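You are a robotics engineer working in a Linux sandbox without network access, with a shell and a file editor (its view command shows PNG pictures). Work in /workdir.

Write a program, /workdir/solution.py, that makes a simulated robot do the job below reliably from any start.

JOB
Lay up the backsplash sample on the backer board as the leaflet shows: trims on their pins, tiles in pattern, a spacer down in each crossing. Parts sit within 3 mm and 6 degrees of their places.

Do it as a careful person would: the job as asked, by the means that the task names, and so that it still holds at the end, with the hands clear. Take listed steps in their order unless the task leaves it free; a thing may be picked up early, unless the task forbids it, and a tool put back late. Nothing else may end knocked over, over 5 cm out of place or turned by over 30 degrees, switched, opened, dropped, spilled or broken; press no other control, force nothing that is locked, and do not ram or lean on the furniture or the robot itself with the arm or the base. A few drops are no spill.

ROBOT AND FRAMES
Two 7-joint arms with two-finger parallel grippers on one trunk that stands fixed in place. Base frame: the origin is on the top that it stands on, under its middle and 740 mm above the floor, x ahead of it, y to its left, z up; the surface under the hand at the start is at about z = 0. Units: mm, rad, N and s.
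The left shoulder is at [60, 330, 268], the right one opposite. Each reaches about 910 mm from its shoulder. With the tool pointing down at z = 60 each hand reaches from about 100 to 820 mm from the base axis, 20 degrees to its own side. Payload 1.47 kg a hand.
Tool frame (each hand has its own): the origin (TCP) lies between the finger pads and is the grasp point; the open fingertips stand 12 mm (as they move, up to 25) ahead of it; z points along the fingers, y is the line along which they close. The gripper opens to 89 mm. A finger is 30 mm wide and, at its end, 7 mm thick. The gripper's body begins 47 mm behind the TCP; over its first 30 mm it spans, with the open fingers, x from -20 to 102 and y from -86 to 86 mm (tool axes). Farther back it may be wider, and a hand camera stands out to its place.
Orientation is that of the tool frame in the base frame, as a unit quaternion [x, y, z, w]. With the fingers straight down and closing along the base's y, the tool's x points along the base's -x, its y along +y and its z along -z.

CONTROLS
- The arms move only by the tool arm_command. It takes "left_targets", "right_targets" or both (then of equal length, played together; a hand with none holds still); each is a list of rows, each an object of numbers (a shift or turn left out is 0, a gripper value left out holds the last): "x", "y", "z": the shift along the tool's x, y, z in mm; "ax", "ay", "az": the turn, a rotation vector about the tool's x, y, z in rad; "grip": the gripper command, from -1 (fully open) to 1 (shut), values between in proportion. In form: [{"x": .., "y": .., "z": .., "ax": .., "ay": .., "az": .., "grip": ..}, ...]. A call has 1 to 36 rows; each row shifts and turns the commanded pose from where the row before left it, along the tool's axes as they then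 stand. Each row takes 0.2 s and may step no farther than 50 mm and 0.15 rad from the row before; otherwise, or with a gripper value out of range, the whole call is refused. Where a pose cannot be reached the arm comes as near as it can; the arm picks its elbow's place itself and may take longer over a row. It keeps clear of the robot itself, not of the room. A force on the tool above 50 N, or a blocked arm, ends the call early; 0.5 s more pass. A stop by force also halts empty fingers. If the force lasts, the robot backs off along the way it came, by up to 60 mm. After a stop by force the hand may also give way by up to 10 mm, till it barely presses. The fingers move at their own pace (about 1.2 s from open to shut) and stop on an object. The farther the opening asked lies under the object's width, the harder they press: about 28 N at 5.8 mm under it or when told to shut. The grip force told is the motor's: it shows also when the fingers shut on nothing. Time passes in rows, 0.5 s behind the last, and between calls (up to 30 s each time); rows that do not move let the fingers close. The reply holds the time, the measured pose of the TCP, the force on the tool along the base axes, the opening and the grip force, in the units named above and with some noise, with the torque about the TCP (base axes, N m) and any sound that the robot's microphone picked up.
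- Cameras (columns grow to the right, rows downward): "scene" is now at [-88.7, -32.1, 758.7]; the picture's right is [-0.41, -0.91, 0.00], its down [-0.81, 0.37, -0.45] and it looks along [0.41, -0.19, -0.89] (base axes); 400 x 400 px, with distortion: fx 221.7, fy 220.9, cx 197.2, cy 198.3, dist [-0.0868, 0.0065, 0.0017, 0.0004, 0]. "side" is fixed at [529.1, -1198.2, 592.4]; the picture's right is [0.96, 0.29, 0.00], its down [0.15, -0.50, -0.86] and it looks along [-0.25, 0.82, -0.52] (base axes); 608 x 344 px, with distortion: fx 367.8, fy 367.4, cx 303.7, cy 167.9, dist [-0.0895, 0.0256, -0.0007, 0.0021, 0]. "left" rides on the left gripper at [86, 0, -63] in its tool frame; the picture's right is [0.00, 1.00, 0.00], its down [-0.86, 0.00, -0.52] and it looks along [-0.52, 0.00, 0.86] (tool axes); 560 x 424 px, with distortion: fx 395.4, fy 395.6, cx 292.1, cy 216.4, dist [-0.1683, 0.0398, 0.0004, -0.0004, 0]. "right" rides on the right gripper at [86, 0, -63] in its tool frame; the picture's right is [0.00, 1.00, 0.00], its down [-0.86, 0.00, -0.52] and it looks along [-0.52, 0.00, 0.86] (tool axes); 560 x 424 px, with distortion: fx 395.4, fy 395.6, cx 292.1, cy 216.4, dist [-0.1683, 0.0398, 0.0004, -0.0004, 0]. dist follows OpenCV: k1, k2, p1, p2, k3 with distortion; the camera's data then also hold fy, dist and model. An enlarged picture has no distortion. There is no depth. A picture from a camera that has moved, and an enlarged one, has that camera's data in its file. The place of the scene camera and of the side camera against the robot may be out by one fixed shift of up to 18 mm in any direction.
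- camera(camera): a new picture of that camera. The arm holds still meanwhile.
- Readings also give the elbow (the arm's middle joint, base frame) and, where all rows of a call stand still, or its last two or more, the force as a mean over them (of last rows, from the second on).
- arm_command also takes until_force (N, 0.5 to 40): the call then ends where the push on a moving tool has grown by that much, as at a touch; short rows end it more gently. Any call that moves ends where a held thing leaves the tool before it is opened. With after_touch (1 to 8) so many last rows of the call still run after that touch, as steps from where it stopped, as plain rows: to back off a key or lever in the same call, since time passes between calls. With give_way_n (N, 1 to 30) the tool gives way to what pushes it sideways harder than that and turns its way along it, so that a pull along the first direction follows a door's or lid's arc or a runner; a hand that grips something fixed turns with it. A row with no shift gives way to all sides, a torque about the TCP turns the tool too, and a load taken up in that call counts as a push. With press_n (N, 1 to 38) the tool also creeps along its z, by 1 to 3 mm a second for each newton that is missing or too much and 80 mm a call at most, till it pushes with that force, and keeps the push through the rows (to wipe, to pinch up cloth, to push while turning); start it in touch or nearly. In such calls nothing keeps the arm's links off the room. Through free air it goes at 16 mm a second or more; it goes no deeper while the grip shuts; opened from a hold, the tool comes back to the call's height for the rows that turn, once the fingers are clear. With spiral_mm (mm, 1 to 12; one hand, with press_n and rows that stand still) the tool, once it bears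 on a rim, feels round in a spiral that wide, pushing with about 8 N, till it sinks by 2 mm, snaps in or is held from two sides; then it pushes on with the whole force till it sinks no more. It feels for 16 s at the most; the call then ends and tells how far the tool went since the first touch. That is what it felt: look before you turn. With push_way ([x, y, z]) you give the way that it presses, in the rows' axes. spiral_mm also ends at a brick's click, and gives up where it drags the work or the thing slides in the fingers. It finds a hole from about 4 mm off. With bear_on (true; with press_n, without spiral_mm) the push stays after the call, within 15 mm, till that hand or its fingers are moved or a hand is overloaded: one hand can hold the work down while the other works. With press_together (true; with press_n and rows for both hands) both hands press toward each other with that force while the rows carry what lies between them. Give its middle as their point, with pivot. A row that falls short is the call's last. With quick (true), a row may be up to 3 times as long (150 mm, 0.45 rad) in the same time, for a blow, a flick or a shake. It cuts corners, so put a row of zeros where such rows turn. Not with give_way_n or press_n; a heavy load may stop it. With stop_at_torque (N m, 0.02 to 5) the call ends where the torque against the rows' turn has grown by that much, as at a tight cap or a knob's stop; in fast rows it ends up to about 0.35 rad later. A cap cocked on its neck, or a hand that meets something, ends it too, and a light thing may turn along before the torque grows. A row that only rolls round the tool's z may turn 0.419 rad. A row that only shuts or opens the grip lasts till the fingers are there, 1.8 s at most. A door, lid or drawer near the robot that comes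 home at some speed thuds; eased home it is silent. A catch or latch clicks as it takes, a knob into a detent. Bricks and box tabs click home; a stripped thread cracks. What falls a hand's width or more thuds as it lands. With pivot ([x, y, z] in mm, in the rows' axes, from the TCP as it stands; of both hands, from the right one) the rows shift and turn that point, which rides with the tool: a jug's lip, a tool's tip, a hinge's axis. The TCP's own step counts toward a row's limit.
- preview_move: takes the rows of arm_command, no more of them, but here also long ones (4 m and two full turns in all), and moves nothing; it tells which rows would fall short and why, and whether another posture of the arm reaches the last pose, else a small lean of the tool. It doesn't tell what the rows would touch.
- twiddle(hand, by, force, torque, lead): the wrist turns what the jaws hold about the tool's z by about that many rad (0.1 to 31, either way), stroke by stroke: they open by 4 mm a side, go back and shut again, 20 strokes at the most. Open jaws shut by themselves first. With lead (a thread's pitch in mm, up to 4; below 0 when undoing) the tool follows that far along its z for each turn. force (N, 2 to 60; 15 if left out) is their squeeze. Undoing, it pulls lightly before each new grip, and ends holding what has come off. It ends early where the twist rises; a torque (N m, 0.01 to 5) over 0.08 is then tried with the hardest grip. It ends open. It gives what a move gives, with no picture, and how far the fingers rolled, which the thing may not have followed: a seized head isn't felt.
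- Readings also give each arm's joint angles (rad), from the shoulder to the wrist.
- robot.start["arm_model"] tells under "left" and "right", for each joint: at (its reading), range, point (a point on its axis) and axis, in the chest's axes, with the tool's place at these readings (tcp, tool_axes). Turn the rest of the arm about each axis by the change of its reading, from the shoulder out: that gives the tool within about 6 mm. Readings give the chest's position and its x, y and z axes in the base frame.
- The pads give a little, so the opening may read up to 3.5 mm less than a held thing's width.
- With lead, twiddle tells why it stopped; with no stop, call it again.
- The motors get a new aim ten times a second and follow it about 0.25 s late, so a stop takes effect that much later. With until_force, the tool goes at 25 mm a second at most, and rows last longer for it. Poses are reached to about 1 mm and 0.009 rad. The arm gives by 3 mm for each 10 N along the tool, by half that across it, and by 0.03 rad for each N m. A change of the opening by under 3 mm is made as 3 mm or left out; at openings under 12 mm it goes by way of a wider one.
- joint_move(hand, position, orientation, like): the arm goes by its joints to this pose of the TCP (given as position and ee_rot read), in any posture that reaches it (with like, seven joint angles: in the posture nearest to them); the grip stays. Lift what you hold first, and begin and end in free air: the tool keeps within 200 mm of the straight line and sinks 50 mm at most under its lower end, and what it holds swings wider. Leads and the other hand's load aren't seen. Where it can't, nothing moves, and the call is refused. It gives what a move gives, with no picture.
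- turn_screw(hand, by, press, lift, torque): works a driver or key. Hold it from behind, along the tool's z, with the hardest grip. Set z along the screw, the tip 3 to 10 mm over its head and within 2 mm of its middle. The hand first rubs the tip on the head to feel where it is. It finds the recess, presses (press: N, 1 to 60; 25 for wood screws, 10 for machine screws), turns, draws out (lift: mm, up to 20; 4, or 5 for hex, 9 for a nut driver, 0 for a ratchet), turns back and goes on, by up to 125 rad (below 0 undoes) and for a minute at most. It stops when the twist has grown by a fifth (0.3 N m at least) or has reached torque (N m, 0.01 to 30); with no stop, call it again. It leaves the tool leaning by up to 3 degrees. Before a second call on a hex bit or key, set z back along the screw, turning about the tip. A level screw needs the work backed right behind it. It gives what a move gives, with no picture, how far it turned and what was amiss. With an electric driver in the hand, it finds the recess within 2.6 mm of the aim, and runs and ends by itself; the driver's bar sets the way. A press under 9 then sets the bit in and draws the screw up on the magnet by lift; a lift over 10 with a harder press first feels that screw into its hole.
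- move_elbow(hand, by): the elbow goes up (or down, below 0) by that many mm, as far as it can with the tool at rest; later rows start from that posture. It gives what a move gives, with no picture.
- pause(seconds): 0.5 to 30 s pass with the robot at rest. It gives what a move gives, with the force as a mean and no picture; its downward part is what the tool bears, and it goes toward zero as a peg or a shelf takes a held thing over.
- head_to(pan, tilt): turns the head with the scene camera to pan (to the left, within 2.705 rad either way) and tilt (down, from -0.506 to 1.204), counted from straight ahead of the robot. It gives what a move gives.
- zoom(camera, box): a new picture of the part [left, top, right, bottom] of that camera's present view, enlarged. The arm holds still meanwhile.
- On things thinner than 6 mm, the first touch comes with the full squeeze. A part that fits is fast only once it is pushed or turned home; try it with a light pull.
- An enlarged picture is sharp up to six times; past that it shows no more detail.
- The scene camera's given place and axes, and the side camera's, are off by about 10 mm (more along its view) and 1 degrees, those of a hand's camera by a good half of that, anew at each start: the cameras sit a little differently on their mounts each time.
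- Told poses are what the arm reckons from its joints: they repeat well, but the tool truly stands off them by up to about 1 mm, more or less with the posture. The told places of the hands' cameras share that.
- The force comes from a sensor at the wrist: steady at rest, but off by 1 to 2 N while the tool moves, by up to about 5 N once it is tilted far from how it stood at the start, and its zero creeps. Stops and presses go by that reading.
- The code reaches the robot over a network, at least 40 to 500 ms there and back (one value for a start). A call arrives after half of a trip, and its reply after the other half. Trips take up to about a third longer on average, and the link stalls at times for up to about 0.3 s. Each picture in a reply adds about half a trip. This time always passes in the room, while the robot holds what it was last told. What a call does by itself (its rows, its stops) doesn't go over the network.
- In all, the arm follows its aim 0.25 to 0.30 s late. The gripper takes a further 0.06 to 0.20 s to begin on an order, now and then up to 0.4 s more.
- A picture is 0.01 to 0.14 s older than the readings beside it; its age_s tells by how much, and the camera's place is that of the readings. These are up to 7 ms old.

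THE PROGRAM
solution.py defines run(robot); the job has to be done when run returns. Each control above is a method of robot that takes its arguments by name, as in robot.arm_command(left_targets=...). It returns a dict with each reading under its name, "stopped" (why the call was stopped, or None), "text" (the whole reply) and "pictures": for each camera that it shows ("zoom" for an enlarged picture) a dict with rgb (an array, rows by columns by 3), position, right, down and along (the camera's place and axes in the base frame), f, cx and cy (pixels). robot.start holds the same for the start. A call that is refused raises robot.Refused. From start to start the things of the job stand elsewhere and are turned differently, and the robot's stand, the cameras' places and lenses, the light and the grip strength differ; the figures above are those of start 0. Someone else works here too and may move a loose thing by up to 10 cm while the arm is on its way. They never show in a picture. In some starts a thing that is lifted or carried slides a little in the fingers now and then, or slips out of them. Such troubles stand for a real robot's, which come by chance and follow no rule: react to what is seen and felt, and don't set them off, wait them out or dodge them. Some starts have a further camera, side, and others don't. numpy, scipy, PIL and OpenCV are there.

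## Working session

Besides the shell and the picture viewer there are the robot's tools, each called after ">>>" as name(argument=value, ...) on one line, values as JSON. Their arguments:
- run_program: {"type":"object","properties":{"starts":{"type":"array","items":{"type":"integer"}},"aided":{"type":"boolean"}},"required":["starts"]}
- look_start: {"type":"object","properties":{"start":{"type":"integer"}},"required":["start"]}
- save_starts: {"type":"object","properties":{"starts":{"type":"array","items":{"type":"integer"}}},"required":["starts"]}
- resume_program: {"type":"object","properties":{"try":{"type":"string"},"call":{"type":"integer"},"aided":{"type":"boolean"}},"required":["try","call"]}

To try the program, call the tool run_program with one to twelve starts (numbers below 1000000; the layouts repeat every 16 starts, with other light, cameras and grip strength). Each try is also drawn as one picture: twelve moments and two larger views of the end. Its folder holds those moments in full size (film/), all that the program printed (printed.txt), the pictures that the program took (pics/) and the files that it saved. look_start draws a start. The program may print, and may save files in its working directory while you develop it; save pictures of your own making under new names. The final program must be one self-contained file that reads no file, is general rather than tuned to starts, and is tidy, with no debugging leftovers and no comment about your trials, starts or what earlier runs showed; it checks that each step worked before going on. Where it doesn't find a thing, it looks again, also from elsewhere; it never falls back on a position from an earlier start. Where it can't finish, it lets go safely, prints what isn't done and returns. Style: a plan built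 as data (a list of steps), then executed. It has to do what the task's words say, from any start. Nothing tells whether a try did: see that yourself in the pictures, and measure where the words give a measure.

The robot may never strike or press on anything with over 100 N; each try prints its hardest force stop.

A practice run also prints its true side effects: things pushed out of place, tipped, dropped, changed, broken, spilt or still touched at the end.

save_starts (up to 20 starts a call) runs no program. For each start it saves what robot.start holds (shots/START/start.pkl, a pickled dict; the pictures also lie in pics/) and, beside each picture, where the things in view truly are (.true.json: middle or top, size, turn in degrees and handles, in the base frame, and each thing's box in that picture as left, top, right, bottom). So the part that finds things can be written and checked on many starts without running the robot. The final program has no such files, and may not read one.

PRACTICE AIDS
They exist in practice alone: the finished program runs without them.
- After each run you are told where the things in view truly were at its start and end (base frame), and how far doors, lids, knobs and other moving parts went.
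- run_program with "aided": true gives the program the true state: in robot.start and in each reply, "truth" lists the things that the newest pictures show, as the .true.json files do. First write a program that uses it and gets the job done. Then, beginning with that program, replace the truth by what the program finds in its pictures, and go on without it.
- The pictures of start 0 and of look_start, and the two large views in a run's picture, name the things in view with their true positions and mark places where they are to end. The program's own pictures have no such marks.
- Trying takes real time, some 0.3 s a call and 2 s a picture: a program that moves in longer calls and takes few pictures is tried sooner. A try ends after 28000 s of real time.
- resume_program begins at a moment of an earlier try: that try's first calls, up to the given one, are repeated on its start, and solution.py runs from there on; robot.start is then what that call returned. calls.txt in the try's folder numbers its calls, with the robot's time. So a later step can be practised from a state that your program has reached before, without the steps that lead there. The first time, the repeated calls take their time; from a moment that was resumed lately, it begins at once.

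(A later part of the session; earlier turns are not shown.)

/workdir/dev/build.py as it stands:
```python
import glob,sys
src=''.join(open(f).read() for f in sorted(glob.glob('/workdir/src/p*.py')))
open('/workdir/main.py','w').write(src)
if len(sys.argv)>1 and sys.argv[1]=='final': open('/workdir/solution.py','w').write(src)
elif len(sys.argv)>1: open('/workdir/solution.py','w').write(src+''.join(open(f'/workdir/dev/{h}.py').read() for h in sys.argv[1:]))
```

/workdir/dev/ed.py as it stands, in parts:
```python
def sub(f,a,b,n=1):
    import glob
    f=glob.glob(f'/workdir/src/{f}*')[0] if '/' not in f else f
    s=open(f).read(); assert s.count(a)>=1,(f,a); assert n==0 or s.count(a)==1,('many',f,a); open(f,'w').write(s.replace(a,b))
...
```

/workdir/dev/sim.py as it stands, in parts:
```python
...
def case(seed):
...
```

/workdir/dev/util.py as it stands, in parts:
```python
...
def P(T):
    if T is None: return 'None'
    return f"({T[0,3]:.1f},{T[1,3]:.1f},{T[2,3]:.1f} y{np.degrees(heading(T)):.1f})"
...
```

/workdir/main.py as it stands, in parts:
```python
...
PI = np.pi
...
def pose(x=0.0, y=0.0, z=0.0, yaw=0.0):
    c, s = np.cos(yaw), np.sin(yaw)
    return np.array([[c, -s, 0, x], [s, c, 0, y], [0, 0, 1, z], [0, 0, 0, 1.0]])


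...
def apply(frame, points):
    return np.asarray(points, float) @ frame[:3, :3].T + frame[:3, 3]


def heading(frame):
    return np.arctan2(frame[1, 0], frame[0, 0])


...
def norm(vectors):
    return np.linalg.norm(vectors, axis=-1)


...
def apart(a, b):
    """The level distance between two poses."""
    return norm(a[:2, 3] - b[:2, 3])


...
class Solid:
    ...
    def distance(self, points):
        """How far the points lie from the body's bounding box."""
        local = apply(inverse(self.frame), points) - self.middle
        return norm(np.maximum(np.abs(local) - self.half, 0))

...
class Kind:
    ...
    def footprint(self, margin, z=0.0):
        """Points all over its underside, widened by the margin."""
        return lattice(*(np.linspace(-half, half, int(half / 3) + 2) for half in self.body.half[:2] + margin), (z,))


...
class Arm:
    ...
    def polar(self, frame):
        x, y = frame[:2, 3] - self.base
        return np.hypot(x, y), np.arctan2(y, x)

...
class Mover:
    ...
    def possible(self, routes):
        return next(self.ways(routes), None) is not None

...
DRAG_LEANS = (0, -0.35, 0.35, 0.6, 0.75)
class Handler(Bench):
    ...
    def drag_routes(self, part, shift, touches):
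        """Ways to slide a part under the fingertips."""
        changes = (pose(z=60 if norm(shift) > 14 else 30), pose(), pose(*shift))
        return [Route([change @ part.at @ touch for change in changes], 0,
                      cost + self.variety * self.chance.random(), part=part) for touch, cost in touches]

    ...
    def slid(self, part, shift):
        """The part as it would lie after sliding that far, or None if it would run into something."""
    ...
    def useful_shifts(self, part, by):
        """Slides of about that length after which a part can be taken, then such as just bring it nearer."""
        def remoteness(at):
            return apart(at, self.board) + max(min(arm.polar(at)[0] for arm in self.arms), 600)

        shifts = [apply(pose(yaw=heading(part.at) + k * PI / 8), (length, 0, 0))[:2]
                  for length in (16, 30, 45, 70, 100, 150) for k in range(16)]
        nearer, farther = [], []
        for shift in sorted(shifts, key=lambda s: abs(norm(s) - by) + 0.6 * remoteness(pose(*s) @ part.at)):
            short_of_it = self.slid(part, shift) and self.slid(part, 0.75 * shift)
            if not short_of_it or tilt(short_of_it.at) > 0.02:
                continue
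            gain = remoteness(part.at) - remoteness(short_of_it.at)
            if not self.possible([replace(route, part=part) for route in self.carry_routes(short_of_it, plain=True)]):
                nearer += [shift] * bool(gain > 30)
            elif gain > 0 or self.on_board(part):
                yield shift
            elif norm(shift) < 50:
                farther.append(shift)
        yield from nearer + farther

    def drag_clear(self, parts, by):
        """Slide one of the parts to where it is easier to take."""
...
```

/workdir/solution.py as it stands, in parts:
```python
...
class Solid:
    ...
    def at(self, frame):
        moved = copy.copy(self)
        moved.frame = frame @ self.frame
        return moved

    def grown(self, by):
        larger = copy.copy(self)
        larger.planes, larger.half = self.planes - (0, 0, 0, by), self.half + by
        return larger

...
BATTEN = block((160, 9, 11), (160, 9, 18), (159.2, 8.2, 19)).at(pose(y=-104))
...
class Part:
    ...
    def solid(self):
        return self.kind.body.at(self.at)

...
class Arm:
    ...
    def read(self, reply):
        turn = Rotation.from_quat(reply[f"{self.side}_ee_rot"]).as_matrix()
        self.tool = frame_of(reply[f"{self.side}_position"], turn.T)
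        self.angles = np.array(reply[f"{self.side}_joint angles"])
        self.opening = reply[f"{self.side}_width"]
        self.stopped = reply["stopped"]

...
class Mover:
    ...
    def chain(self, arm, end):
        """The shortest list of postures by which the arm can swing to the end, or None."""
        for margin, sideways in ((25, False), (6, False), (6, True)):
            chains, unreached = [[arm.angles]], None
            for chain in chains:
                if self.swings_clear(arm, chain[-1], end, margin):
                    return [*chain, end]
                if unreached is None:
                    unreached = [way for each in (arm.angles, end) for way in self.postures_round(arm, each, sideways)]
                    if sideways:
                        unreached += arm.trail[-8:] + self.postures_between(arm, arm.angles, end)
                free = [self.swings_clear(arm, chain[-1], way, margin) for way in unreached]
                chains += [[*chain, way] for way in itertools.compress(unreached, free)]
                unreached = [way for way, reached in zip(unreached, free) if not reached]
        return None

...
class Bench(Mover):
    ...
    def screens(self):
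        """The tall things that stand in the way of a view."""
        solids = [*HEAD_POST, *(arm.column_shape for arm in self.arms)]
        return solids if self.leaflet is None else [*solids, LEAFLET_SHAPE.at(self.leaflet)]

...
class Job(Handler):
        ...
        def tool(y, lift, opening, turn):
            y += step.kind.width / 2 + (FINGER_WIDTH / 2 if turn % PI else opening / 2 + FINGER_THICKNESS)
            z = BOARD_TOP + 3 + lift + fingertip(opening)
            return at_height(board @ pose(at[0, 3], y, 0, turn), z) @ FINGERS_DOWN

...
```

```bash
cd /workdir && cat src/p8_job.py; cat dev/sim.py
```

```text
# -------------------------------------------------------------------------------------- the job

ATTEMPTS = 10
ON_BOARD = spread(3, 3, 0.02, 0.01, 0.01, 3)
ALLOWED = 2.4               # the misfit at which a part no longer counts as laid
# Try by try: the misfit that a tile may keep, and how much farther the finger goes because it gives.
SLIDES = ((1.0, 0.4), (1.1, 0.9), (1.2, 0.9), (1.3, 1.4), (1.6, 1.8), (2.0, 2.2), (np.inf, 0))
# Openings, turns of the hand and costs: a tile is pushed by the back of a finger, or by the sides of both.
PUSHES = ((14, (0, PI), 0), (0, (0, PI), 1), *((opening, (-PI / 2, PI / 2), 3) for opening in (72, 52, 32)))
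PECKS = ((0, 0), (0, 0), (1, 0), (-1, 0), (0, 1), (0, -1), (1, 1), (-1, -1), (1, -1), (-1, 1))


class Job(Handler):
    """Lays the parts on the board and checks them there."""

    def target(self, step):
        """Where the step's part is to be set down, in the board's frame."""
        if step.kind is not SPACER:
            return pose(y=step.lead) @ step.place
        corners = np.vstack([apply(at, lattice(*((-half, half) for half in laid.kind.body.half[:2]), (0,)))
                             for laid, at in self.laid.items() if laid.lead])
        nearest = np.sort(corners[np.argsort(norm(corners - step.place[:3, 3]))[:4]], axis=0)
        return pose(*nearest[1:3].mean(axis=0))         # the middle of what the four tiles leave open

    def line_up(self, place):
        """The tool pose that puts the held part at the place, from pictures that show part and board."""
        arm, kind = self.held.arm, self.held.part.kind
        for _ in range(3):
            picture = arm.picture()
            at = self.in_hand(picture)
            board = self.register(picture, [kind.body.at(at)])
            seen = inverse(board) @ at
            seen = level(seen) if tilt(seen) < 0.035 else seen
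            board = level(board)
            goal = board @ place @ pose(yaw=self.held.turn) @ inverse(seen) @ inverse(board) @ picture.tool
            if tilt(goal) > 0.36 or apart(goal, picture.tool) > 40:
                raise Setback(f"the {kind.name} has slid too far in the fingers")
            if alike(raised(goal, HOVER_HEIGHT), picture.tool, 3, 2):
                break
            arm.go(raised(goal, HOVER_HEIGHT))
        return goal

    def seat(self, step, place):
        """Lower the held part till it is down, starting afresh whenever it lands on something."""
        arm = self.held.arm
        inward = -2.5 * np.sign(step.x) * (step.lead > 0)        # keeps a tile off the trim beside it
        for x, y in PECKS:
            goal = self.line_up(place)
            start = pose(*self.board[:2, :2] @ (x + inward, y), HOVER_HEIGHT - 3) @ goal
            arm.go_exactly(start)
            short = arm.feel_down(HOVER_HEIGHT, 4 if step.lead else 7)
            self.check_hold()
            if short < 7:
                break
            arm.go(raised(arm.aim, 5), raised(goal, HOVER_HEIGHT))
        else:
            raise Setback(f"the {step.kind.name} does not go down")
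        if step.lead:
            arm.go_exactly(at_height(goal, arm.tool[2, 3] + 0.5))

    def fit_on_board(self, picture, kind, at, board, but=None):
        """Fit a part near a pose in the board's frame, minding what stands in front of it."""
        solids = [BATTEN.at(board), *(step.kind.body.at(board @ laid) for step, laid in self.laid.items() if step is not but),
                  *(part.solid for part in self.loose if apart(part.at, board @ at) > 10)]
        solids = [solid.grown(1.5) for solid in solids] + self.screens()
        fits = []
        for x, y in ((0, 0), (6, 0), (-6, 0), (0, 6), (0, -6)):
            fits.append(picture.fit(kind.model, board @ pose(x, y) @ at_height(at, BOARD_TOP), ON_BOARD, 4, solids))
            if fits[0].support > 0.85:
                break
        return max(fits, key=lambda fit: fit.merit - 4 * (fit is not fits[0]))

    def gauge(self, picture, part, pinning=0):
        """Measure a part that lies on the board.  Gives its pose in the board's frame, and that frame."""
        board = self.register(picture)
        fit = self.fit_on_board(picture, part.kind, inverse(self.board) @ part.at, board)
        if fit.support < 0.55 or fit.pinning < pinning:
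            raise Setback(f"the {part.kind.name} does not lie where it was put")
        at = at_height(level(inverse(board) @ fit.at), BOARD_TOP)
        part.at = self.board @ at
        return at, level(board)

    def close_view(self, step):
        """A picture from straight over a part's inner end, where its height does not distort the measure."""
        routes, half = [], step.kind.body.half[0] * (step.lead > 0)
        for end in (-np.sign(step.x),) if step.x else (-1, 1):
            for yaw, back, cost in ((PI * (end < 0), 68, 0), (PI / 2, 45, 2), (-PI / 2, 45, 2)):
                tool = self.board @ pose(step.x + half * end, step.y, 78, yaw) @ pose(-back) @ FINGERS_DOWN
                routes.append(Route([tool], self.active.opening, cost + self.variety * self.chance.random()))
        route = self.enter(routes)
        if route is None:
            raise Setback(f"there is no view of the {step.name}")
        return route.arm.picture()

    def push_home(self, step, part, at, board):
        """Square a tile and close its joint by pushing it from behind.  Tells whether there was room for that."""
        def tool(y, lift, opening, turn):
            y += step.kind.width / 2 + (FINGER_WIDTH / 2 if turn % PI else opening / 2 + FINGER_THICKNESS)
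            z = BOARD_TOP + 3 + lift + fingertip(opening)
            return at_height(board @ pose(at[0, 3], y, 0, turn), z) @ FINGERS_DOWN

        way = ((at[1, 3] + 5, 20), (at[1, 3] + 5, 0), (step.y + 3, 0))
        route = self.enter([Route([tool(y, lift, opening, turn) for y, lift in way], opening, cost, part=part)
                            for opening, turns, cost in PUSHES for turn in turns])
        if route is None:
            return False
        arm = route.arm
        if arm.feel_down(20, 5) > 2:
            raise Setback("a finger met something on its way down")
        arm.follow([route.stops[2]], step=3, until_force=6)
        left = 2
        for _ in range(5):
            part.at = self.board @ pose(at[0, 3], step.y + left, BOARD_TOP)
            left = self.gauge(arm.picture(), part)[0][1, 3] - step.y
            if left < 0.5:
                break
            arm.follow([pose(*self.board[:2, 1] * -0.9 * left) @ arm.aim], step=2, until_force=6)
            left *= 0.2
        part.at = self.board @ pose(at[0, 3], step.y + left, BOARD_TOP)
        back = pose(*self.board[:2, 1] * 3) @ arm.aim
        arm.go(back, raised(back, 35))
        return True

    def true_up(self, step, part):
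        """Slide a tile under a fingertip till it measures right.  Gives its last measure."""
        is_outermost = not any(other.x == step.x and other.y > step.y for other in self.laid)
        for tolerance, overshoot in SLIDES:
            at, board = self.gauge(self.close_view(step), part, pinning=5)
            if self.misfit(step, at) < tolerance:
                return at
            if at[1, 3] - step.y > 4 and self.push_home(step, part, at, board):
                continue
            askew = abs(wrap(heading(at))) > 0.02
            lead = 7.5 * (askew and is_outermost and overshoot < 1.5)       # drawn out, it can be squared again
            points = lattice((-36, 36) if askew and not lead else (0,), (0,), (0,))
            errors = apply(step.place, points + (0, lead, 0)) - apply(at, points)
            worst = norm(errors).argmax()
            shift = self.board[:2, :2] @ (errors + overshoot * unit(errors))[worst, :2]
            route = self.enter(self.drag_routes(part, shift, self.touches(part, points[worst, :1], DRAG_LEANS)))
            if route is None:
                return at
            self.drag(route)

    @staticmethod
    def misfit(step, at):
        """How far a part is off its place: the larger of its shift in mm and its turn in degrees."""
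        turn = np.degrees(wrap(heading(at) - step.yaw, step.kind.symmetry))
        if step.kind is SPACER:         # the tiles hold it more closely than it can be measured
            return max(apart(at, step.place) / 1.6, abs(turn) / 2.5)
        return max(apart(at, step.place), abs(turn))

    def is_set_down(self, step, part):
        """Whether the part lies flat on the board at the step's place, or square and straight in front of it."""
        at = inverse(self.board) @ part.at
        lead = np.clip(at[1, 3] - step.y, 0, 2 * step.lead)
        return (part.kind is step.kind and abs(at[2, 3] - BOARD_TOP) < 2 and tilt(at) < 0.02
                and self.misfit(step, pose(y=-lead) @ at) < (7 if step.lead else 3.5))

    def finish(self, step, part, picture):
        """Measure a part that is set down and bring a tile home; then it counts as laid."""
        part.at = turned_like(part.at, self.board @ step.place, step.kind.symmetry)
        at, board = self.gauge(picture, part)
        if step.lead and self.is_set_down(step, part) and not self.is_locked(step):
            if at[1, 3] - step.y > 5:
                self.push_home(step, part, at, board)
            at = self.true_up(step, part)
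        if self.misfit(step, at) > ALLOWED:
            raise Setback(f"the {step.name} is off its place")
        self.loose.remove(part)
        self.laid[step] = at

    def lay(self, step):
        for part in self.loose:
            if self.variety < 3 and self.is_set_down(step, part):
                self.finish(step, part, self.close_view(step))
                return
        place = self.target(step)
        self.fetch(step.kind, self.board @ place)
        self.seat(step, place)
        part = Part(step.kind, self.board @ place)
        self.let_go(part)
        self.finish(step, part, self.active.picture())

    def is_locked(self, step):
        """Whether a spacer holds the step's tile, and hides its end."""
        return step.lead and any(other.kind is SPACER and abs(other.x - step.x) < 60 and abs(other.y - step.y) < 35
                                 for other in self.laid)

    def doubtful_steps(self):
        """The steps whose parts lie poorly, or look shifted in a picture of the board and right in none."""
        self.viewpoints, doubted, cleared = [], set(), set()
        for picture in self.sweep(apply(self.board, [at[:3, 3] for at in self.laid.values()]), 170, most=4):
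            board = self.register(picture)
            self.note(picture)
            for step, at in self.laid.items():
                fit = self.fit_on_board(picture, step.kind, at, board, but=step)
                shifted = self.misfit(step, inverse(board) @ fit.at) > max(2.2, self.misfit(step, at) + 0.7)
                if fit.support < 0.4 or shifted and not self.is_locked(step):
                    doubted.update([step] * (fit.match.in_view > 30))
                elif fit.hits > 20 and (fit.pinning > 3 or self.is_locked(step)):
                    cleared.add(step)
        poor = {step for step, at in self.laid.items()
                if step.lead and self.misfit(step, at) > 1.4 and not self.is_locked(step)}
        return [step for step in PLAN if step in (doubted - cleared) | poor]

    def look_over(self):
        """Check what is laid and not covered.  A tile that has shifted is slid back."""
        try:
            steps = self.doubtful_steps()
        except Setback:
            self.refind_board()
            steps = self.doubtful_steps()
        for step in steps:
            part = Part(step.kind, self.board @ self.laid[step])
            over_it = apply(part.at, step.kind.footprint(0, step.kind.height + 3))
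            if all(other.solid.distance(over_it).min() > 4 for other in self.loose):
                del self.laid[step]
                self.loose.append(part)
                self.finish(step, part, self.close_view(step))

    def empty_hand(self):
        """Let go of whatever is held, at a safe place, and lift the hand."""
        if self.still_holds():
            self.put_back()
        self.held = None
        if self.active is not None:
            self.withdraw(self.active)

    def recover(self, step):
        """After a setback: free the hand, check the board and find the part for the step again."""
        near = self.active.tool[:3, 3]
        self.empty_hand()
        self.search([step.kind], near)
        if self.laid:
            self.look_over()

    def work(self):
        """Do the first open step of the plan till none is left, trying each again after setbacks."""
        setbacks, troubled = dict.fromkeys(PLAN, 0), False
        while self.open_steps():
            step = self.open_steps()[0]
            self.variety = setbacks[step] // 2 * 2.0
            try:
                if not self.is_surveyed:
                    self.survey()
                elif troubled:
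                    self.recover(step)
                else:
                    self.lay(step)
                    if setbacks[step]:          # what fell may have moved or hidden other parts
                        self.search(KINDS)
                    if step.then_check:
                        self.look_over()
                    self.snags = []
                troubled = False
            except Setback:
                setbacks[step] += 1
                if setbacks[step] == ATTEMPTS:
                    raise
                troubled = True

    def stand_clear(self):
        try:
            self.empty_hand()
        except Setback as setback:
            print(f"While letting go: {setback}.")
        if self.active is not None:
            self.park(self.active)


def run(robot):
    job = Job(robot)
    try:
        job.work()
    except Setback as setback:
        print(f"Stopped: {setback}.")
    job.stand_clear()
    missing = [step.name for step in job.open_steps()]
    print("Not done: " + "; ".join(missing) if missing else "The sample is laid up.")
"""Kinematic dry runs of fetch with perfect perception. usage: sim.py seed count [V]"""
import sys,os; sys.path.insert(0,'/workdir/dev')
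from util import *
LOG=[];CUR=[None]
def fake_swing(self,angles,goal):
    self.angles=np.array(angles); self.aim=self.tool=goal; return True
def fake_follow(self,stops,step=42.0,opening=None,**k):
    path=[self.aim]
    for s in stops: path+=between(path[-1],s,30,0.14)
    q=self.track(path[1:],self.angles)
    b=CUR[0]
    if b.held is not None and len(path)>2:
        dense=[g for a,c in zip(path,path[1:]) for g in between(a,c,4,0.02)]
        hand=carried_along(np.array(dense),b.held.balls(CARRY))
        room=np.min([(s.distance(hand[...,:3])-hand[...,3]).min(axis=1) for s in b.tall],axis=0)
        if room.min()<12: LOG.append(f'TIGHT {room.min():.0f} at {room.argmin()}/{len(room)}')
    if opening is not None: self.opening=opening
    if q is None: LOG.append('follow-fail '+P(stops[-1])); return False
    self.angles=q[-1]; self.aim=self.tool=stops[-1]; return True
def fake_go(self,*stops,**k):
    if not fake_follow(self,stops,**k): raise Setback('go')
Arm.go=fake_go; Arm.swing=fake_swing; Arm.follow=fake_follow; Arm.reaches=lambda s,l:True; Arm.picture=lambda s:None
def so(s,o): s.opening=o
Arm.set_opening=so
def fd(s,by,force,slowly=3):
    s.follow([raised(s.aim,-min(by,{12:7}.get(by,by)))]); return 0
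Arm.feel_down=fd
class Sim(Job):
    def note(s,pic,wanted=None):
        if wanted is not None:
            j=s.rng.normal(size=3)*(0.7,0.7,0.005)*s.jitter; wanted.at=pose(j[0],j[1])@wanted.at@pose(yaw=j[2])
    def pick_up(s,route):
        route.arm.go(route.stops[GRASP]); route.arm.opening=route.part.kind.width; s.loose.remove(route.part); s.held=route
        LOG.append(f"pick {route.arm.side[0]}{'F' if abs(route.arm.angles[4])>1.2 else ''} {P(route.stops[GRASP])}")
    def put_down(s,part,tool):
        s.held.arm.go(tool); s.let_go(part); LOG.append(f'down {P(part.at)}')
    def recover(s,step): s.empty_hand()
_d=Handler.drag
def drag(route):
    _d(route); LOG.append(f"drag {route.arm.side[0]} lean {np.degrees(tilt(route.stops[1])):.0f} to {P(route.part.at)}")
Handler.drag=staticmethod(drag)
_t=Mover.travel
def travel(s,arm,q,goal):
    r=_t(s,arm,q,goal)
    if not r: LOG.append(f'travel-fail {P(arm.aim)}->{P(goal)}')
    return r
Mover.travel=travel
def states():
    f='/tmp/states.pkl'
    if not os.path.exists(f):
        out={}
        for d in sorted(glob.glob('/workdir/runs/*/pics.pkl')):
            run=d.split('/')[-2]; S=[s for s in load(run) if not s['laid']]
            S=[s for s in S if len(s['loose'])==20]
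            if S: out[int(run.split('start')[1])%16]=S[-1]
        pickle.dump(out,open(f,'wb'))
    return pickle.load(open(f,'rb'))
def setup(st,rng):
    b,pic=restore(st,Sim); b.rng=rng; b.jitter=1; CUR[0]=b
    for arm in b.arms:
        be=np.sign(arm.base[1])*np.radians(95); arm.rest=arm.angles=arm.posture(arm.polar_pose(400,be,400,be),0.0); arm.aim=arm.tool=arm.tool_at(arm.rest); arm.opening=60
    b.active=None; b.is_table[:]=(b.cells[:,0]>-60)&(b.off_worktop(b.cells)<0)
    return b
def hard(b,at):
    rs=[a.polar(at)[0] for a in b.arms]
    return min(rs)<215 or min(rs)>700 or HEAD_POST[0].distance(at[:3,3])<120 or b.screens()[-1].distance(at[:3,3])<70
def case(seed):
    rng=np.random.default_rng(seed); ST=states(); lay=list(ST)[rng.integers(len(ST))]; b=setup(ST[lay],rng)
    for _ in range(500):
        part=b.loose[rng.integers(20)]; a=rng.uniform(0,2*PI); d=rng.uniform(0,100)
        at=pose(d*np.cos(a),d*np.sin(a))@part.at@pose(yaw=rng.uniform(-.6,.6))
        if seed>=10000: at=pose(rng.uniform(-20,200),rng.uniform(-520,520),0,rng.uniform(0,2*PI))
        pts=apply(at,part.kind.footprint(4,1))
        if (hard(b,at) or rng.random()<0.02) and pts[:,0].min()>-75 and min(s.distance(pts).min() for s in b.low_things(part)+[*HEAD_POST,b.screens()[-1]])>0 and min(norm(pts[:,:2]-x.base).min() for x in b.arms)>66: break
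    part.at=at; b.add_to_worktop(apply(at,part.kind.footprint(0)))
    steps=[s for s in PLAN if s.kind is part.kind]; step=steps[-1]
    for s in PLAN[:PLAN.index(step)]:
        b.loose.remove([p for p in b.loose if p.kind is s.kind and p is not part][0]); b.laid[s]=s.place
    return lay,b,part,step
def attempt(seed):
    lay,b,part,step=case(seed); LOG.clear(); t=time.process_time(); head=f"{seed} L{lay} {part.kind.name} {P(part.at)} r{min(a.polar(part.at)[0] for a in b.arms):.0f}"; ok=False
    for k in range(4):
        b.variety=k//2*2.0
        try: b.fetch(step.kind,b.board@b.target(step)); ok=True; break
        except Setback as e:
            LOG.append('SETBACK '+str(e)); b.empty_hand()
            if not any(p.kind is step.kind for p in b.loose): b.loose.append(part)
    if ok: b.held=None; ok=b.park(b.active) or LOG.append('NOPARK')
    return ok,head,time.process_time()-t
if __name__=='__main__':
    seeds=range(int(sys.argv[1]),int(sys.argv[2])) if len(sys.argv)==3 and ',' not in sys.argv[1] else [int(x) for x in sys.argv[1].split(',') if x]
    bad=[]; T=[]
    for seed in seeds:
        ok,head,t=attempt(seed); T.append(t)
        if not ok: bad.append(seed)
        if not ok or t>8 or os.environ.get('V') or any('SETB' in l or 'TIGHT' in l or 'fail' in l for l in LOG): print('ok ' if ok else 'BAD',head,f'{t:.0f}s',' | '.join(LOG)[:int(os.environ.get('W',260))],flush=True)
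    print('bad',len(bad),'of',len(T),','.join(map(str,bad)),'mean cpu %.1f'%np.mean(T))
```

```bash
cd /workdir && export OMP_NUM_THREADS=1 && cat > /tmp/c357.py <<'EOF'
import sys; sys.path.insert(0,'/workdir/dev')
from sim import *
lay,b,part,step=case(357)
print(lay,part.kind.name,P(part.at),[a.polar(part.at)[0] for a in b.arms], P(b.board))
for arm in b.arms: print(arm.base, arm.column_shape.distance(apply(part.at,part.kind.footprint(0,2))).min(), norm(apply(part.at,part.kind.footprint(0,2))[:,:2]-arm.base).min())
for L in (16,30,45,70,100,150):
    print(L,''.join('x' if b.slid(part,apply(pose(yaw=heading(part.at)+k*PI/8),(L,0,0))[:2]) else '.' for k in range(16)))
end=max(part.kind.body.half[0]-15,0)
touches=[t for t in b.touches(part,{0,-end,end},DRAG_LEANS) if b.possible(b.drag_routes(part,(0,0),[t]))]
print(len(touches))
for o in b.loose:
    if apart(o.at,part.at)<200: print(o.kind.name,P(o.at))
print([s.round() for s in b.useful_shifts(part,25)])
EOF
python3 /tmp/c357.py; V=1 W=900 python3 dev/sim.py 357,
```

```text
15 white tile (104.6,-236.2,0.0 y-3.8) [np.float64(568.0589454921502), np.float64(103.84001815984314)] (311.0,-293.0,0.0 y-89.2)
[ 59.9 330.1] 467.89339753756167 537.9213146542262
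[  59.9 -329.9] 0.0 71.50116470200268
16 xxxxxxxxx.......
30 xxxxxxxxx.......
45 ...xxxxx........
70 ...xxxxx........
100 ....xxxx........
150 ....xxxx........
24
white tile (104.6,-236.2,0.0 y-3.8)
[]
BAD 357 L15 white tile (104.6,-236.2,0.0 y-3.8) r104 5s SETBACK no white tile can be brought to its place | SETBACK no white tile can be brought to its place | SETBACK no white tile can be brought to its place | SETBACK no white tile can be brought to its place
bad 1 of 1 357 mean cpu 5.4
```

```bash
cd /workdir && export OMP_NUM_THREADS=1 && cat dev/ed.py && python3 - <<'EOF'
import sys; sys.path.insert(0,'/workdir/dev')
from ed import *
sub('p7','''            elif norm(shift) < 50:
                farther.append(shift)
        yield from nearer + farther
''','''            else:
                farther.append(shift)
        yield from nearer + sorted(farther, key=norm)
''')
EOF
python3 dev/build.py; V=1 W=900 python3 dev/sim.py 357,
```

```text
def sub(f,a,b,n=1):
    import glob
    f=glob.glob(f'/workdir/src/{f}*')[0] if '/' not in f else f
    s=open(f).read(); assert s.count(a)>=1,(f,a); assert n==0 or s.count(a)==1,('many',f,a); open(f,'w').write(s.replace(a,b))
def block(f,start,end,new):
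    """replace from the text start up to (not including) the text end"""
    import glob
    f=glob.glob(f'/workdir/src/{f}*')[0] if '/' not in f else f
    s=open(f).read(); i=s.index(start); j=s.index(end,i+1) if end else len(s); open(f,'w').write(s[:i]+new+s[j:])
ok  357 L15 white tile (104.6,-236.2,0.0 y-3.8) r104 10s drag l lean 20 to (72.8,-142.9,0.0 y-3.8) | pick rF (72.6,-141.5,24.1 y175.9)
bad 0 of 1  mean cpu 10.3
```

```bash
cd /workdir && awk 'length>120{print FILENAME":"FNR": "length": "$0}' src/p*.py; python3 -m pyflakes main.py 2>&1 | head; cat dev/hook.py dev/job.py | head -150; ls runs | tail -15
```

```text
src/p5_mover.py:123: 122:         places += [(r, bearing + aside / r, tool[2, 3] + 20) for r in radii for aside in (-150, -60, 60, 150) if sideways]
src/p8_job.py:63: 126:         solids = [BATTEN.at(board), *(step.kind.body.at(board @ laid) for step, laid in self.laid.items() if step is not but),
python3.13: No module named pyflakes


# ---- development hooks (not part of the final program)
import pickle as _pickle, time as _time, traceback as _tb, functools as _ft
np.set_printoptions(precision=2, suppress=True, linewidth=220)
_LOG = open('log.txt', 'w', buffering=1)
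_S = dict(t=0, n=0, job=None, calls=0)
def _log(*a):
    print(f"[{_S['t']:6.1f} c{_S['calls']}]", *a, file=_LOG)
def _p(T):
    if T is None: return 'None'
    u = np.degrees(untwist(inverse(level(T)) @ T @ (FINGERS_DOWN if T[2, 2] < 0 else np.eye(4)))[3:5])
    return f"({T[0,3]:.1f},{T[1,3]:.1f},{T[2,3]:.1f} y{np.degrees(heading(T)):.1f}" + (f" tilt{u[0]:.1f},{u[1]:.1f})" if np.abs(u).max() > 0.45 else ")")
class _Robot:
    def __init__(s, r): s._r = r; s.start = r.start; s.Refused = r.Refused
    def __getattr__(s, name):
        f = getattr(s._r, name)
        def call(**kw):
            _S['calls'] += 1
            try: r = f(**kw)
            except s.Refused as e:
                _log('REFUSED', name, str(e)[:250]); raise
            _S['t'] = r.get('t', _S['t'])
            if name == 'preview_move':
                if 'fall short' in r['text']: _log('PREVIEW', r['text'][:400].replace('\n', ' '))
            elif name in ('camera', 'zoom'): _S['last'] = r
            else:
                h = kw.get('hand') or ('left' if 'left_targets' in kw else 'right')
                T = frame_of(r[h + '_position'], Rotation.from_quat(r[h + '_ee_rot']).as_matrix().T)
                extra = {k: v for k, v in kw.items() if k in ('until_force', 'press_n', 'spiral_mm')}
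                if name == 'joint_move': extra = 'dq %.2f' % np.abs(np.array(kw['like']) - r[h + '_joint angles']).max()
                snd = [l for l in r['text'].split('\n') if any(w in l.lower() for w in ('sound', 'thud', 'click', 'crack', 'heard'))]
                _log('   .', name[:5], h[0], len(kw.get(h + '_targets', [])), _p(T), 'w', r[h + '_width'], 'F', r[h + '_ft_force'], 'q', np.round(r[h + '_joint angles'], 2).tolist(), extra or '', ('STOP ' + str(r['stopped'])) if r['stopped'] else '', snd or '')
            return r
        return call
def _wrap(cls, name, show):
    f = getattr(cls, name)
    @_ft.wraps(f)
    def g(self, *a, **k):
        t = _time.process_time()
        r = f(self, *a, **k)
        try:
            m = show(self, r, *a, **k)
            if m is not None: _log(name, m, '[cpu %.2f]' % (_time.process_time() - t))
        except Exception as e: _log(name, 'logfail', repr(e))
        return r
    setattr(cls, name, g)
def _save_picture(arm, pic):
    _S['n'] += 1; pic.n = _S['n']; j = _S['job']
    shot = dict(_S['last']['pictures'][arm.side]); ok, png = cv2.imencode('.png', shot.pop('rgb'))
    state = dict(n=pic.n, t=_S['t'], side=arm.side, shot=shot, png=png, tool=arm.tool, opening=arm.opening, mount=arm.mount, grey=arm.grey, armboard=arm.board, angles=arm.angles,
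                 board=j.board, leaflet=j.leaflet, loose=[(p.kind.name, p.at, p.seen_from) for p in j.loose], laid={s.name: a for s, a in j.laid.items()}, truth=_S['last'].get('truth'), worktop=j.worktop and j.worktop.points)
    with open('pics.pkl', 'ab') as f: _pickle.dump(state, f)
    return f"#{pic.n} {arm.side}"
_wrap(Arm, 'picture', _save_picture)
_wrap(Bench, 'spot_board', lambda s, r, pic: f"#{pic.n} {_p(r[0])} {r[1]:.2f}")
_wrap(Bench, 'fit_board', lambda s, r, pic, guess, *a, **k: f"#{pic.n} hits {r.hits}/{r.match.in_view} pin{r.pinning} d {untwist(inverse(pic.tool) @ r.at @ inverse(guess) @ pic.tool) * (1, 1, 1, 57.3, 57.3, 57.3)}")
_wrap(Bench, 'calibrate', lambda s, r, arm, views: f"{arm.side} {untwist(arm.mount) * (1, 1, 1, 57.3, 57.3, 57.3)} board {_p(arm.board)} res {[round(float(np.median(np.abs(p.errors(m, arm.board)))), 2) for p, m in views]}")
_wrap(Bench, 'find_leaflet', lambda s, r, arm, pics: _p(inverse(s.board) @ s.leaflet))
_wrap(Bench, 'note', lambda s, r, pic, w=None: (f'wanted {_p(w.at)} ' if w else '') + f"#{pic.n} " + ' '.join(f"{k.name[:5]}:{sum(p.kind is k for p in s.loose)}" for k in KINDS))
_wrap(Bench, 'survey', lambda s, r: '\n' + '\n'.join(f"        {p.kind.name} {_p(p.at)} from {p.seen_from:.0f}" for p in s.loose))
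_wrap(Mover, 'enter', lambda s, r, routes: f"{len(routes)} routes -> " + (f"{r.arm.side} cost {r.cost:.1f} " + ' '.join(_p(t) for t in r.stops) if r else 'NONE'))
_wrap(Mover, 'travel', lambda s, r, arm, q, goal: None if r else f"FAILED {arm.side} {_p(goal)} {q}")
_init = Bench.__init__
def _init2(self, robot):
    _S['job'] = self; _init(self, robot)
Bench.__init__ = _init2
_sb = Setback.__init__
def _sb2(self, *a):
    _sb(self, *a); _log('SETBACK', *a)
Setback.__init__ = _sb2
def _truth(j, kindname=None, near=None):
    t = _S['last'].get('truth')
    if not t or near is None: return ''
    b = [x for x in t if x['name'] != 'backer board']
    if not b: return ''
    x = min(b, key=lambda x: norm(np.array(x['centre'][:2]) - near[:2, 3]))
    return f" TRUE {x['centre']} y{x['yaw']} t{x['tilt']}"
def _fit(f): return f"{f.hits}/{f.match.in_view} pin{f.pinning}"
_pf = Picture.fit
def _pf2(self, *a, **k):
    r = _pf(self, *a, **k); _S.setdefault('fits', []).append(r); _S['fits'] = _S['fits'][-50:]; return r
Picture.fit = _pf2
def _best(at): return next((_fit(f) for f in _S['fits'][::-1] if f.at is at), _fit(_S['fits'][-1]))
_wrap(Handler, 'in_hand', lambda s, r, pic: f"#{pic.n} hold {_p(s.held.hold)} {_best(r)}")
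_wrap(Handler, 'pick_up', lambda s, r, route: f"{route.part.kind.name} {_p(route.part.at)} hold {_p(route.hold)} w {route.arm.opening}" + _truth(s, near=route.part.at))
_wrap(Job, 'line_up', lambda s, r, place: f"goal {_p(r)} from {_p(s.held.arm.tool)}")
_wrap(Arm, 'feel_down', lambda s, r, by, force, **k: f"by {by:.1f} short {r:.1f}")
_wrap(Job, 'gauge', lambda s, r, pic, part, **k: f"#{pic.n} {part.kind.name} {_p(r[0])} {_fit(_S['fits'][-1])}" + _truth(s, near=part.at))
_wrap(Handler, 'move_aside', lambda s, r, *a: f"-> {r}")
_drag = Handler.drag
def _drag2(route):
    _log('drag', route.part.kind.name, (route.stops[2] - route.stops[1])[:2, 3] @ _S['job'].board[:2, :2], _p(route.stops[1])); _drag(route)
Handler.drag = staticmethod(_drag2)
_wrap(Handler, 'drag_clear', lambda s, r, *a: f"-> {r}")
_wrap(Job, 'lay', lambda s, r, step: f"===== {step.name}: {_p(s.laid[step])} misfit {s.misfit(step, s.laid[step]):.2f}")
_wrap(Job, 'doubtful_steps', lambda s, r: f"DOUBT {[x.name for x in r]}")
_wrap(Bench, 'refind_board', lambda s, r: f"REFOUND {_p(s.board)}")
_wrap(Job, 'finish', lambda s, r, step, *a: f"----- {step.name}")
_wrap(Bench, 'measure', lambda s, r, pic, kind, guess, known: f"ODD #{pic.n} {r.kind.name} {_p(r.at)}" if r and (r.kind.fallen_from or tilt(r.at) > 0.02 or r.at[2, 3] > 1 and not known) else None)
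_run = run
def run(robot):
    try: _run(_Robot(robot))
    except Exception: _log(_tb.format_exc()); print(_tb.format_exc()[-600:])
    print(_S['t'], _S['n'], 'cpu %.0f' % _time.process_time(), 'setbacks', open('log.txt').read().count('SETBACK'))
030_start309
030_start310
030_start311
034_start307
035_start307
036_start309
036_start312
036_start313
036_start314
036_start315
036_start316
036_start317
036_start318
036_start319
036_start437
```

```bash
cd /workdir && export OMP_NUM_THREADS=1 && python3 - <<'EOF'
import sys; sys.path.insert(0,'/workdir/dev')
from ed import *
sub('p5','''        places += [(r, bearing + aside / r, tool[2, 3] + 20) for r in radii for aside in (-150, -60, 60, 150) if sideways]
''','''        if sideways:
            places += [(r, bearing + aside / r, tool[2, 3] + 20) for r in radii for aside in (-150, -60, 60, 150)]
''')
sub('p8','''        solids = [BATTEN.at(board), *(step.kind.body.at(board @ laid) for step, laid in self.laid.items() if step is not but),
                  *(part.solid for part in self.loose if apart(part.at, board @ at) > 10)]
        solids = [solid.grown(1.5) for solid in solids] + self.screens()
''','''        solids = [step.kind.body.at(board @ laid) for step, laid in self.laid.items() if step is not but]
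        solids += [part.solid for part in self.loose if apart(part.at, board @ at) > 10]
        solids = [solid.grown(1.5) for solid in (BATTEN.at(board), *solids)] + self.screens()
''')
sub('p8','''    except Setback as setback:
        print(f"Stopped: {setback}.")
''','''    except Exception as trouble:        # whatever it is, the hand has to be freed
        print(f"Stopped: {trouble}.")
''')
sub('p8','''        except Setback as setback:
            print(f"While letting go: {setback}.")
''','''        except Setback as setback:
            print(f"While letting go: {setback}.")
''')
EOF
cat dev/job.py; cat dev/drops.py; python3 dev/build.py hook job; python3 -c "import ast;ast.parse(open('solution.py').read())"
```

```text
def _truth(j, kindname=None, near=None):
    t = _S['last'].get('truth')
    if not t or near is None: return ''
    b = [x for x in t if x['name'] != 'backer board']
    if not b: return ''
    x = min(b, key=lambda x: norm(np.array(x['centre'][:2]) - near[:2, 3]))
    return f" TRUE {x['centre']} y{x['yaw']} t{x['tilt']}"
def _fit(f): return f"{f.hits}/{f.match.in_view} pin{f.pinning}"
_pf = Picture.fit
def _pf2(self, *a, **k):
    r = _pf(self, *a, **k); _S.setdefault('fits', []).append(r); _S['fits'] = _S['fits'][-50:]; return r
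Picture.fit = _pf2
def _best(at): return next((_fit(f) for f in _S['fits'][::-1] if f.at is at), _fit(_S['fits'][-1]))
_wrap(Handler, 'in_hand', lambda s, r, pic: f"#{pic.n} hold {_p(s.held.hold)} {_best(r)}")
_wrap(Handler, 'pick_up', lambda s, r, route: f"{route.part.kind.name} {_p(route.part.at)} hold {_p(route.hold)} w {route.arm.opening}" + _truth(s, near=route.part.at))
_wrap(Job, 'line_up', lambda s, r, place: f"goal {_p(r)} from {_p(s.held.arm.tool)}")
_wrap(Arm, 'feel_down', lambda s, r, by, force, **k: f"by {by:.1f} short {r:.1f}")
_wrap(Job, 'gauge', lambda s, r, pic, part, **k: f"#{pic.n} {part.kind.name} {_p(r[0])} {_fit(_S['fits'][-1])}" + _truth(s, near=part.at))
_wrap(Handler, 'move_aside', lambda s, r, *a: f"-> {r}")
_drag = Handler.drag
def _drag2(route):
    _log('drag', route.part.kind.name, (route.stops[2] - route.stops[1])[:2, 3] @ _S['job'].board[:2, :2], _p(route.stops[1])); _drag(route)
Handler.drag = staticmethod(_drag2)
_wrap(Handler, 'drag_clear', lambda s, r, *a: f"-> {r}")
_wrap(Job, 'lay', lambda s, r, step: f"===== {step.name}: {_p(s.laid[step])} misfit {s.misfit(step, s.laid[step]):.2f}")
_wrap(Job, 'doubtful_steps', lambda s, r: f"DOUBT {[x.name for x in r]}")
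_wrap(Bench, 'refind_board', lambda s, r: f"REFOUND {_p(s.board)}")
_wrap(Job, 'finish', lambda s, r, step, *a: f"----- {step.name}")
_wrap(Bench, 'measure', lambda s, r, pic, kind, guess, known: f"ODD #{pic.n} {r.kind.name} {_p(r.at)}" if r and (r.kind.fallen_from or tilt(r.at) > 0.02 or r.at[2, 3] > 1 and not known) else None)
_run = run
def run(robot):
    try: _run(_Robot(robot))
    except Exception: _log(_tb.format_exc()); print(_tb.format_exc()[-600:])
    print(_S['t'], _S['n'], 'cpu %.0f' % _time.process_time(), 'setbacks', open('log.txt').read().count('SETBACK'))


_carry = Handler.carry
def _carry2(self):
    rng = _S.setdefault('rng', np.random.default_rng(int(abs(self.board[0, 3]) * 1000)))
    route = self.held
    if rng.random() < (0.2 if route.part.kind.is_spacer else 0.33) and not route.part.kind.fallen_from:
        path = [*route.legs[LIFT], *route.legs[CARRY], *route.legs[HOVER]]
        k = min(int(len(path) * rng.random() ** 0.4 * 1.08), len(path) - 1)
        route.arm.go(*path[:k + 1]); _log('INJECT drop', route.part.kind.name, _p(inverse(self.board) @ route.arm.tool))
        route.arm.set_opening(route.part.kind.width + 10); route.arm.set_opening(route.part.kind.width - 7)
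        self.check_hold()
        raise Setback('dropped, but still held')
    _carry(self)
Handler.carry = _carry2
```

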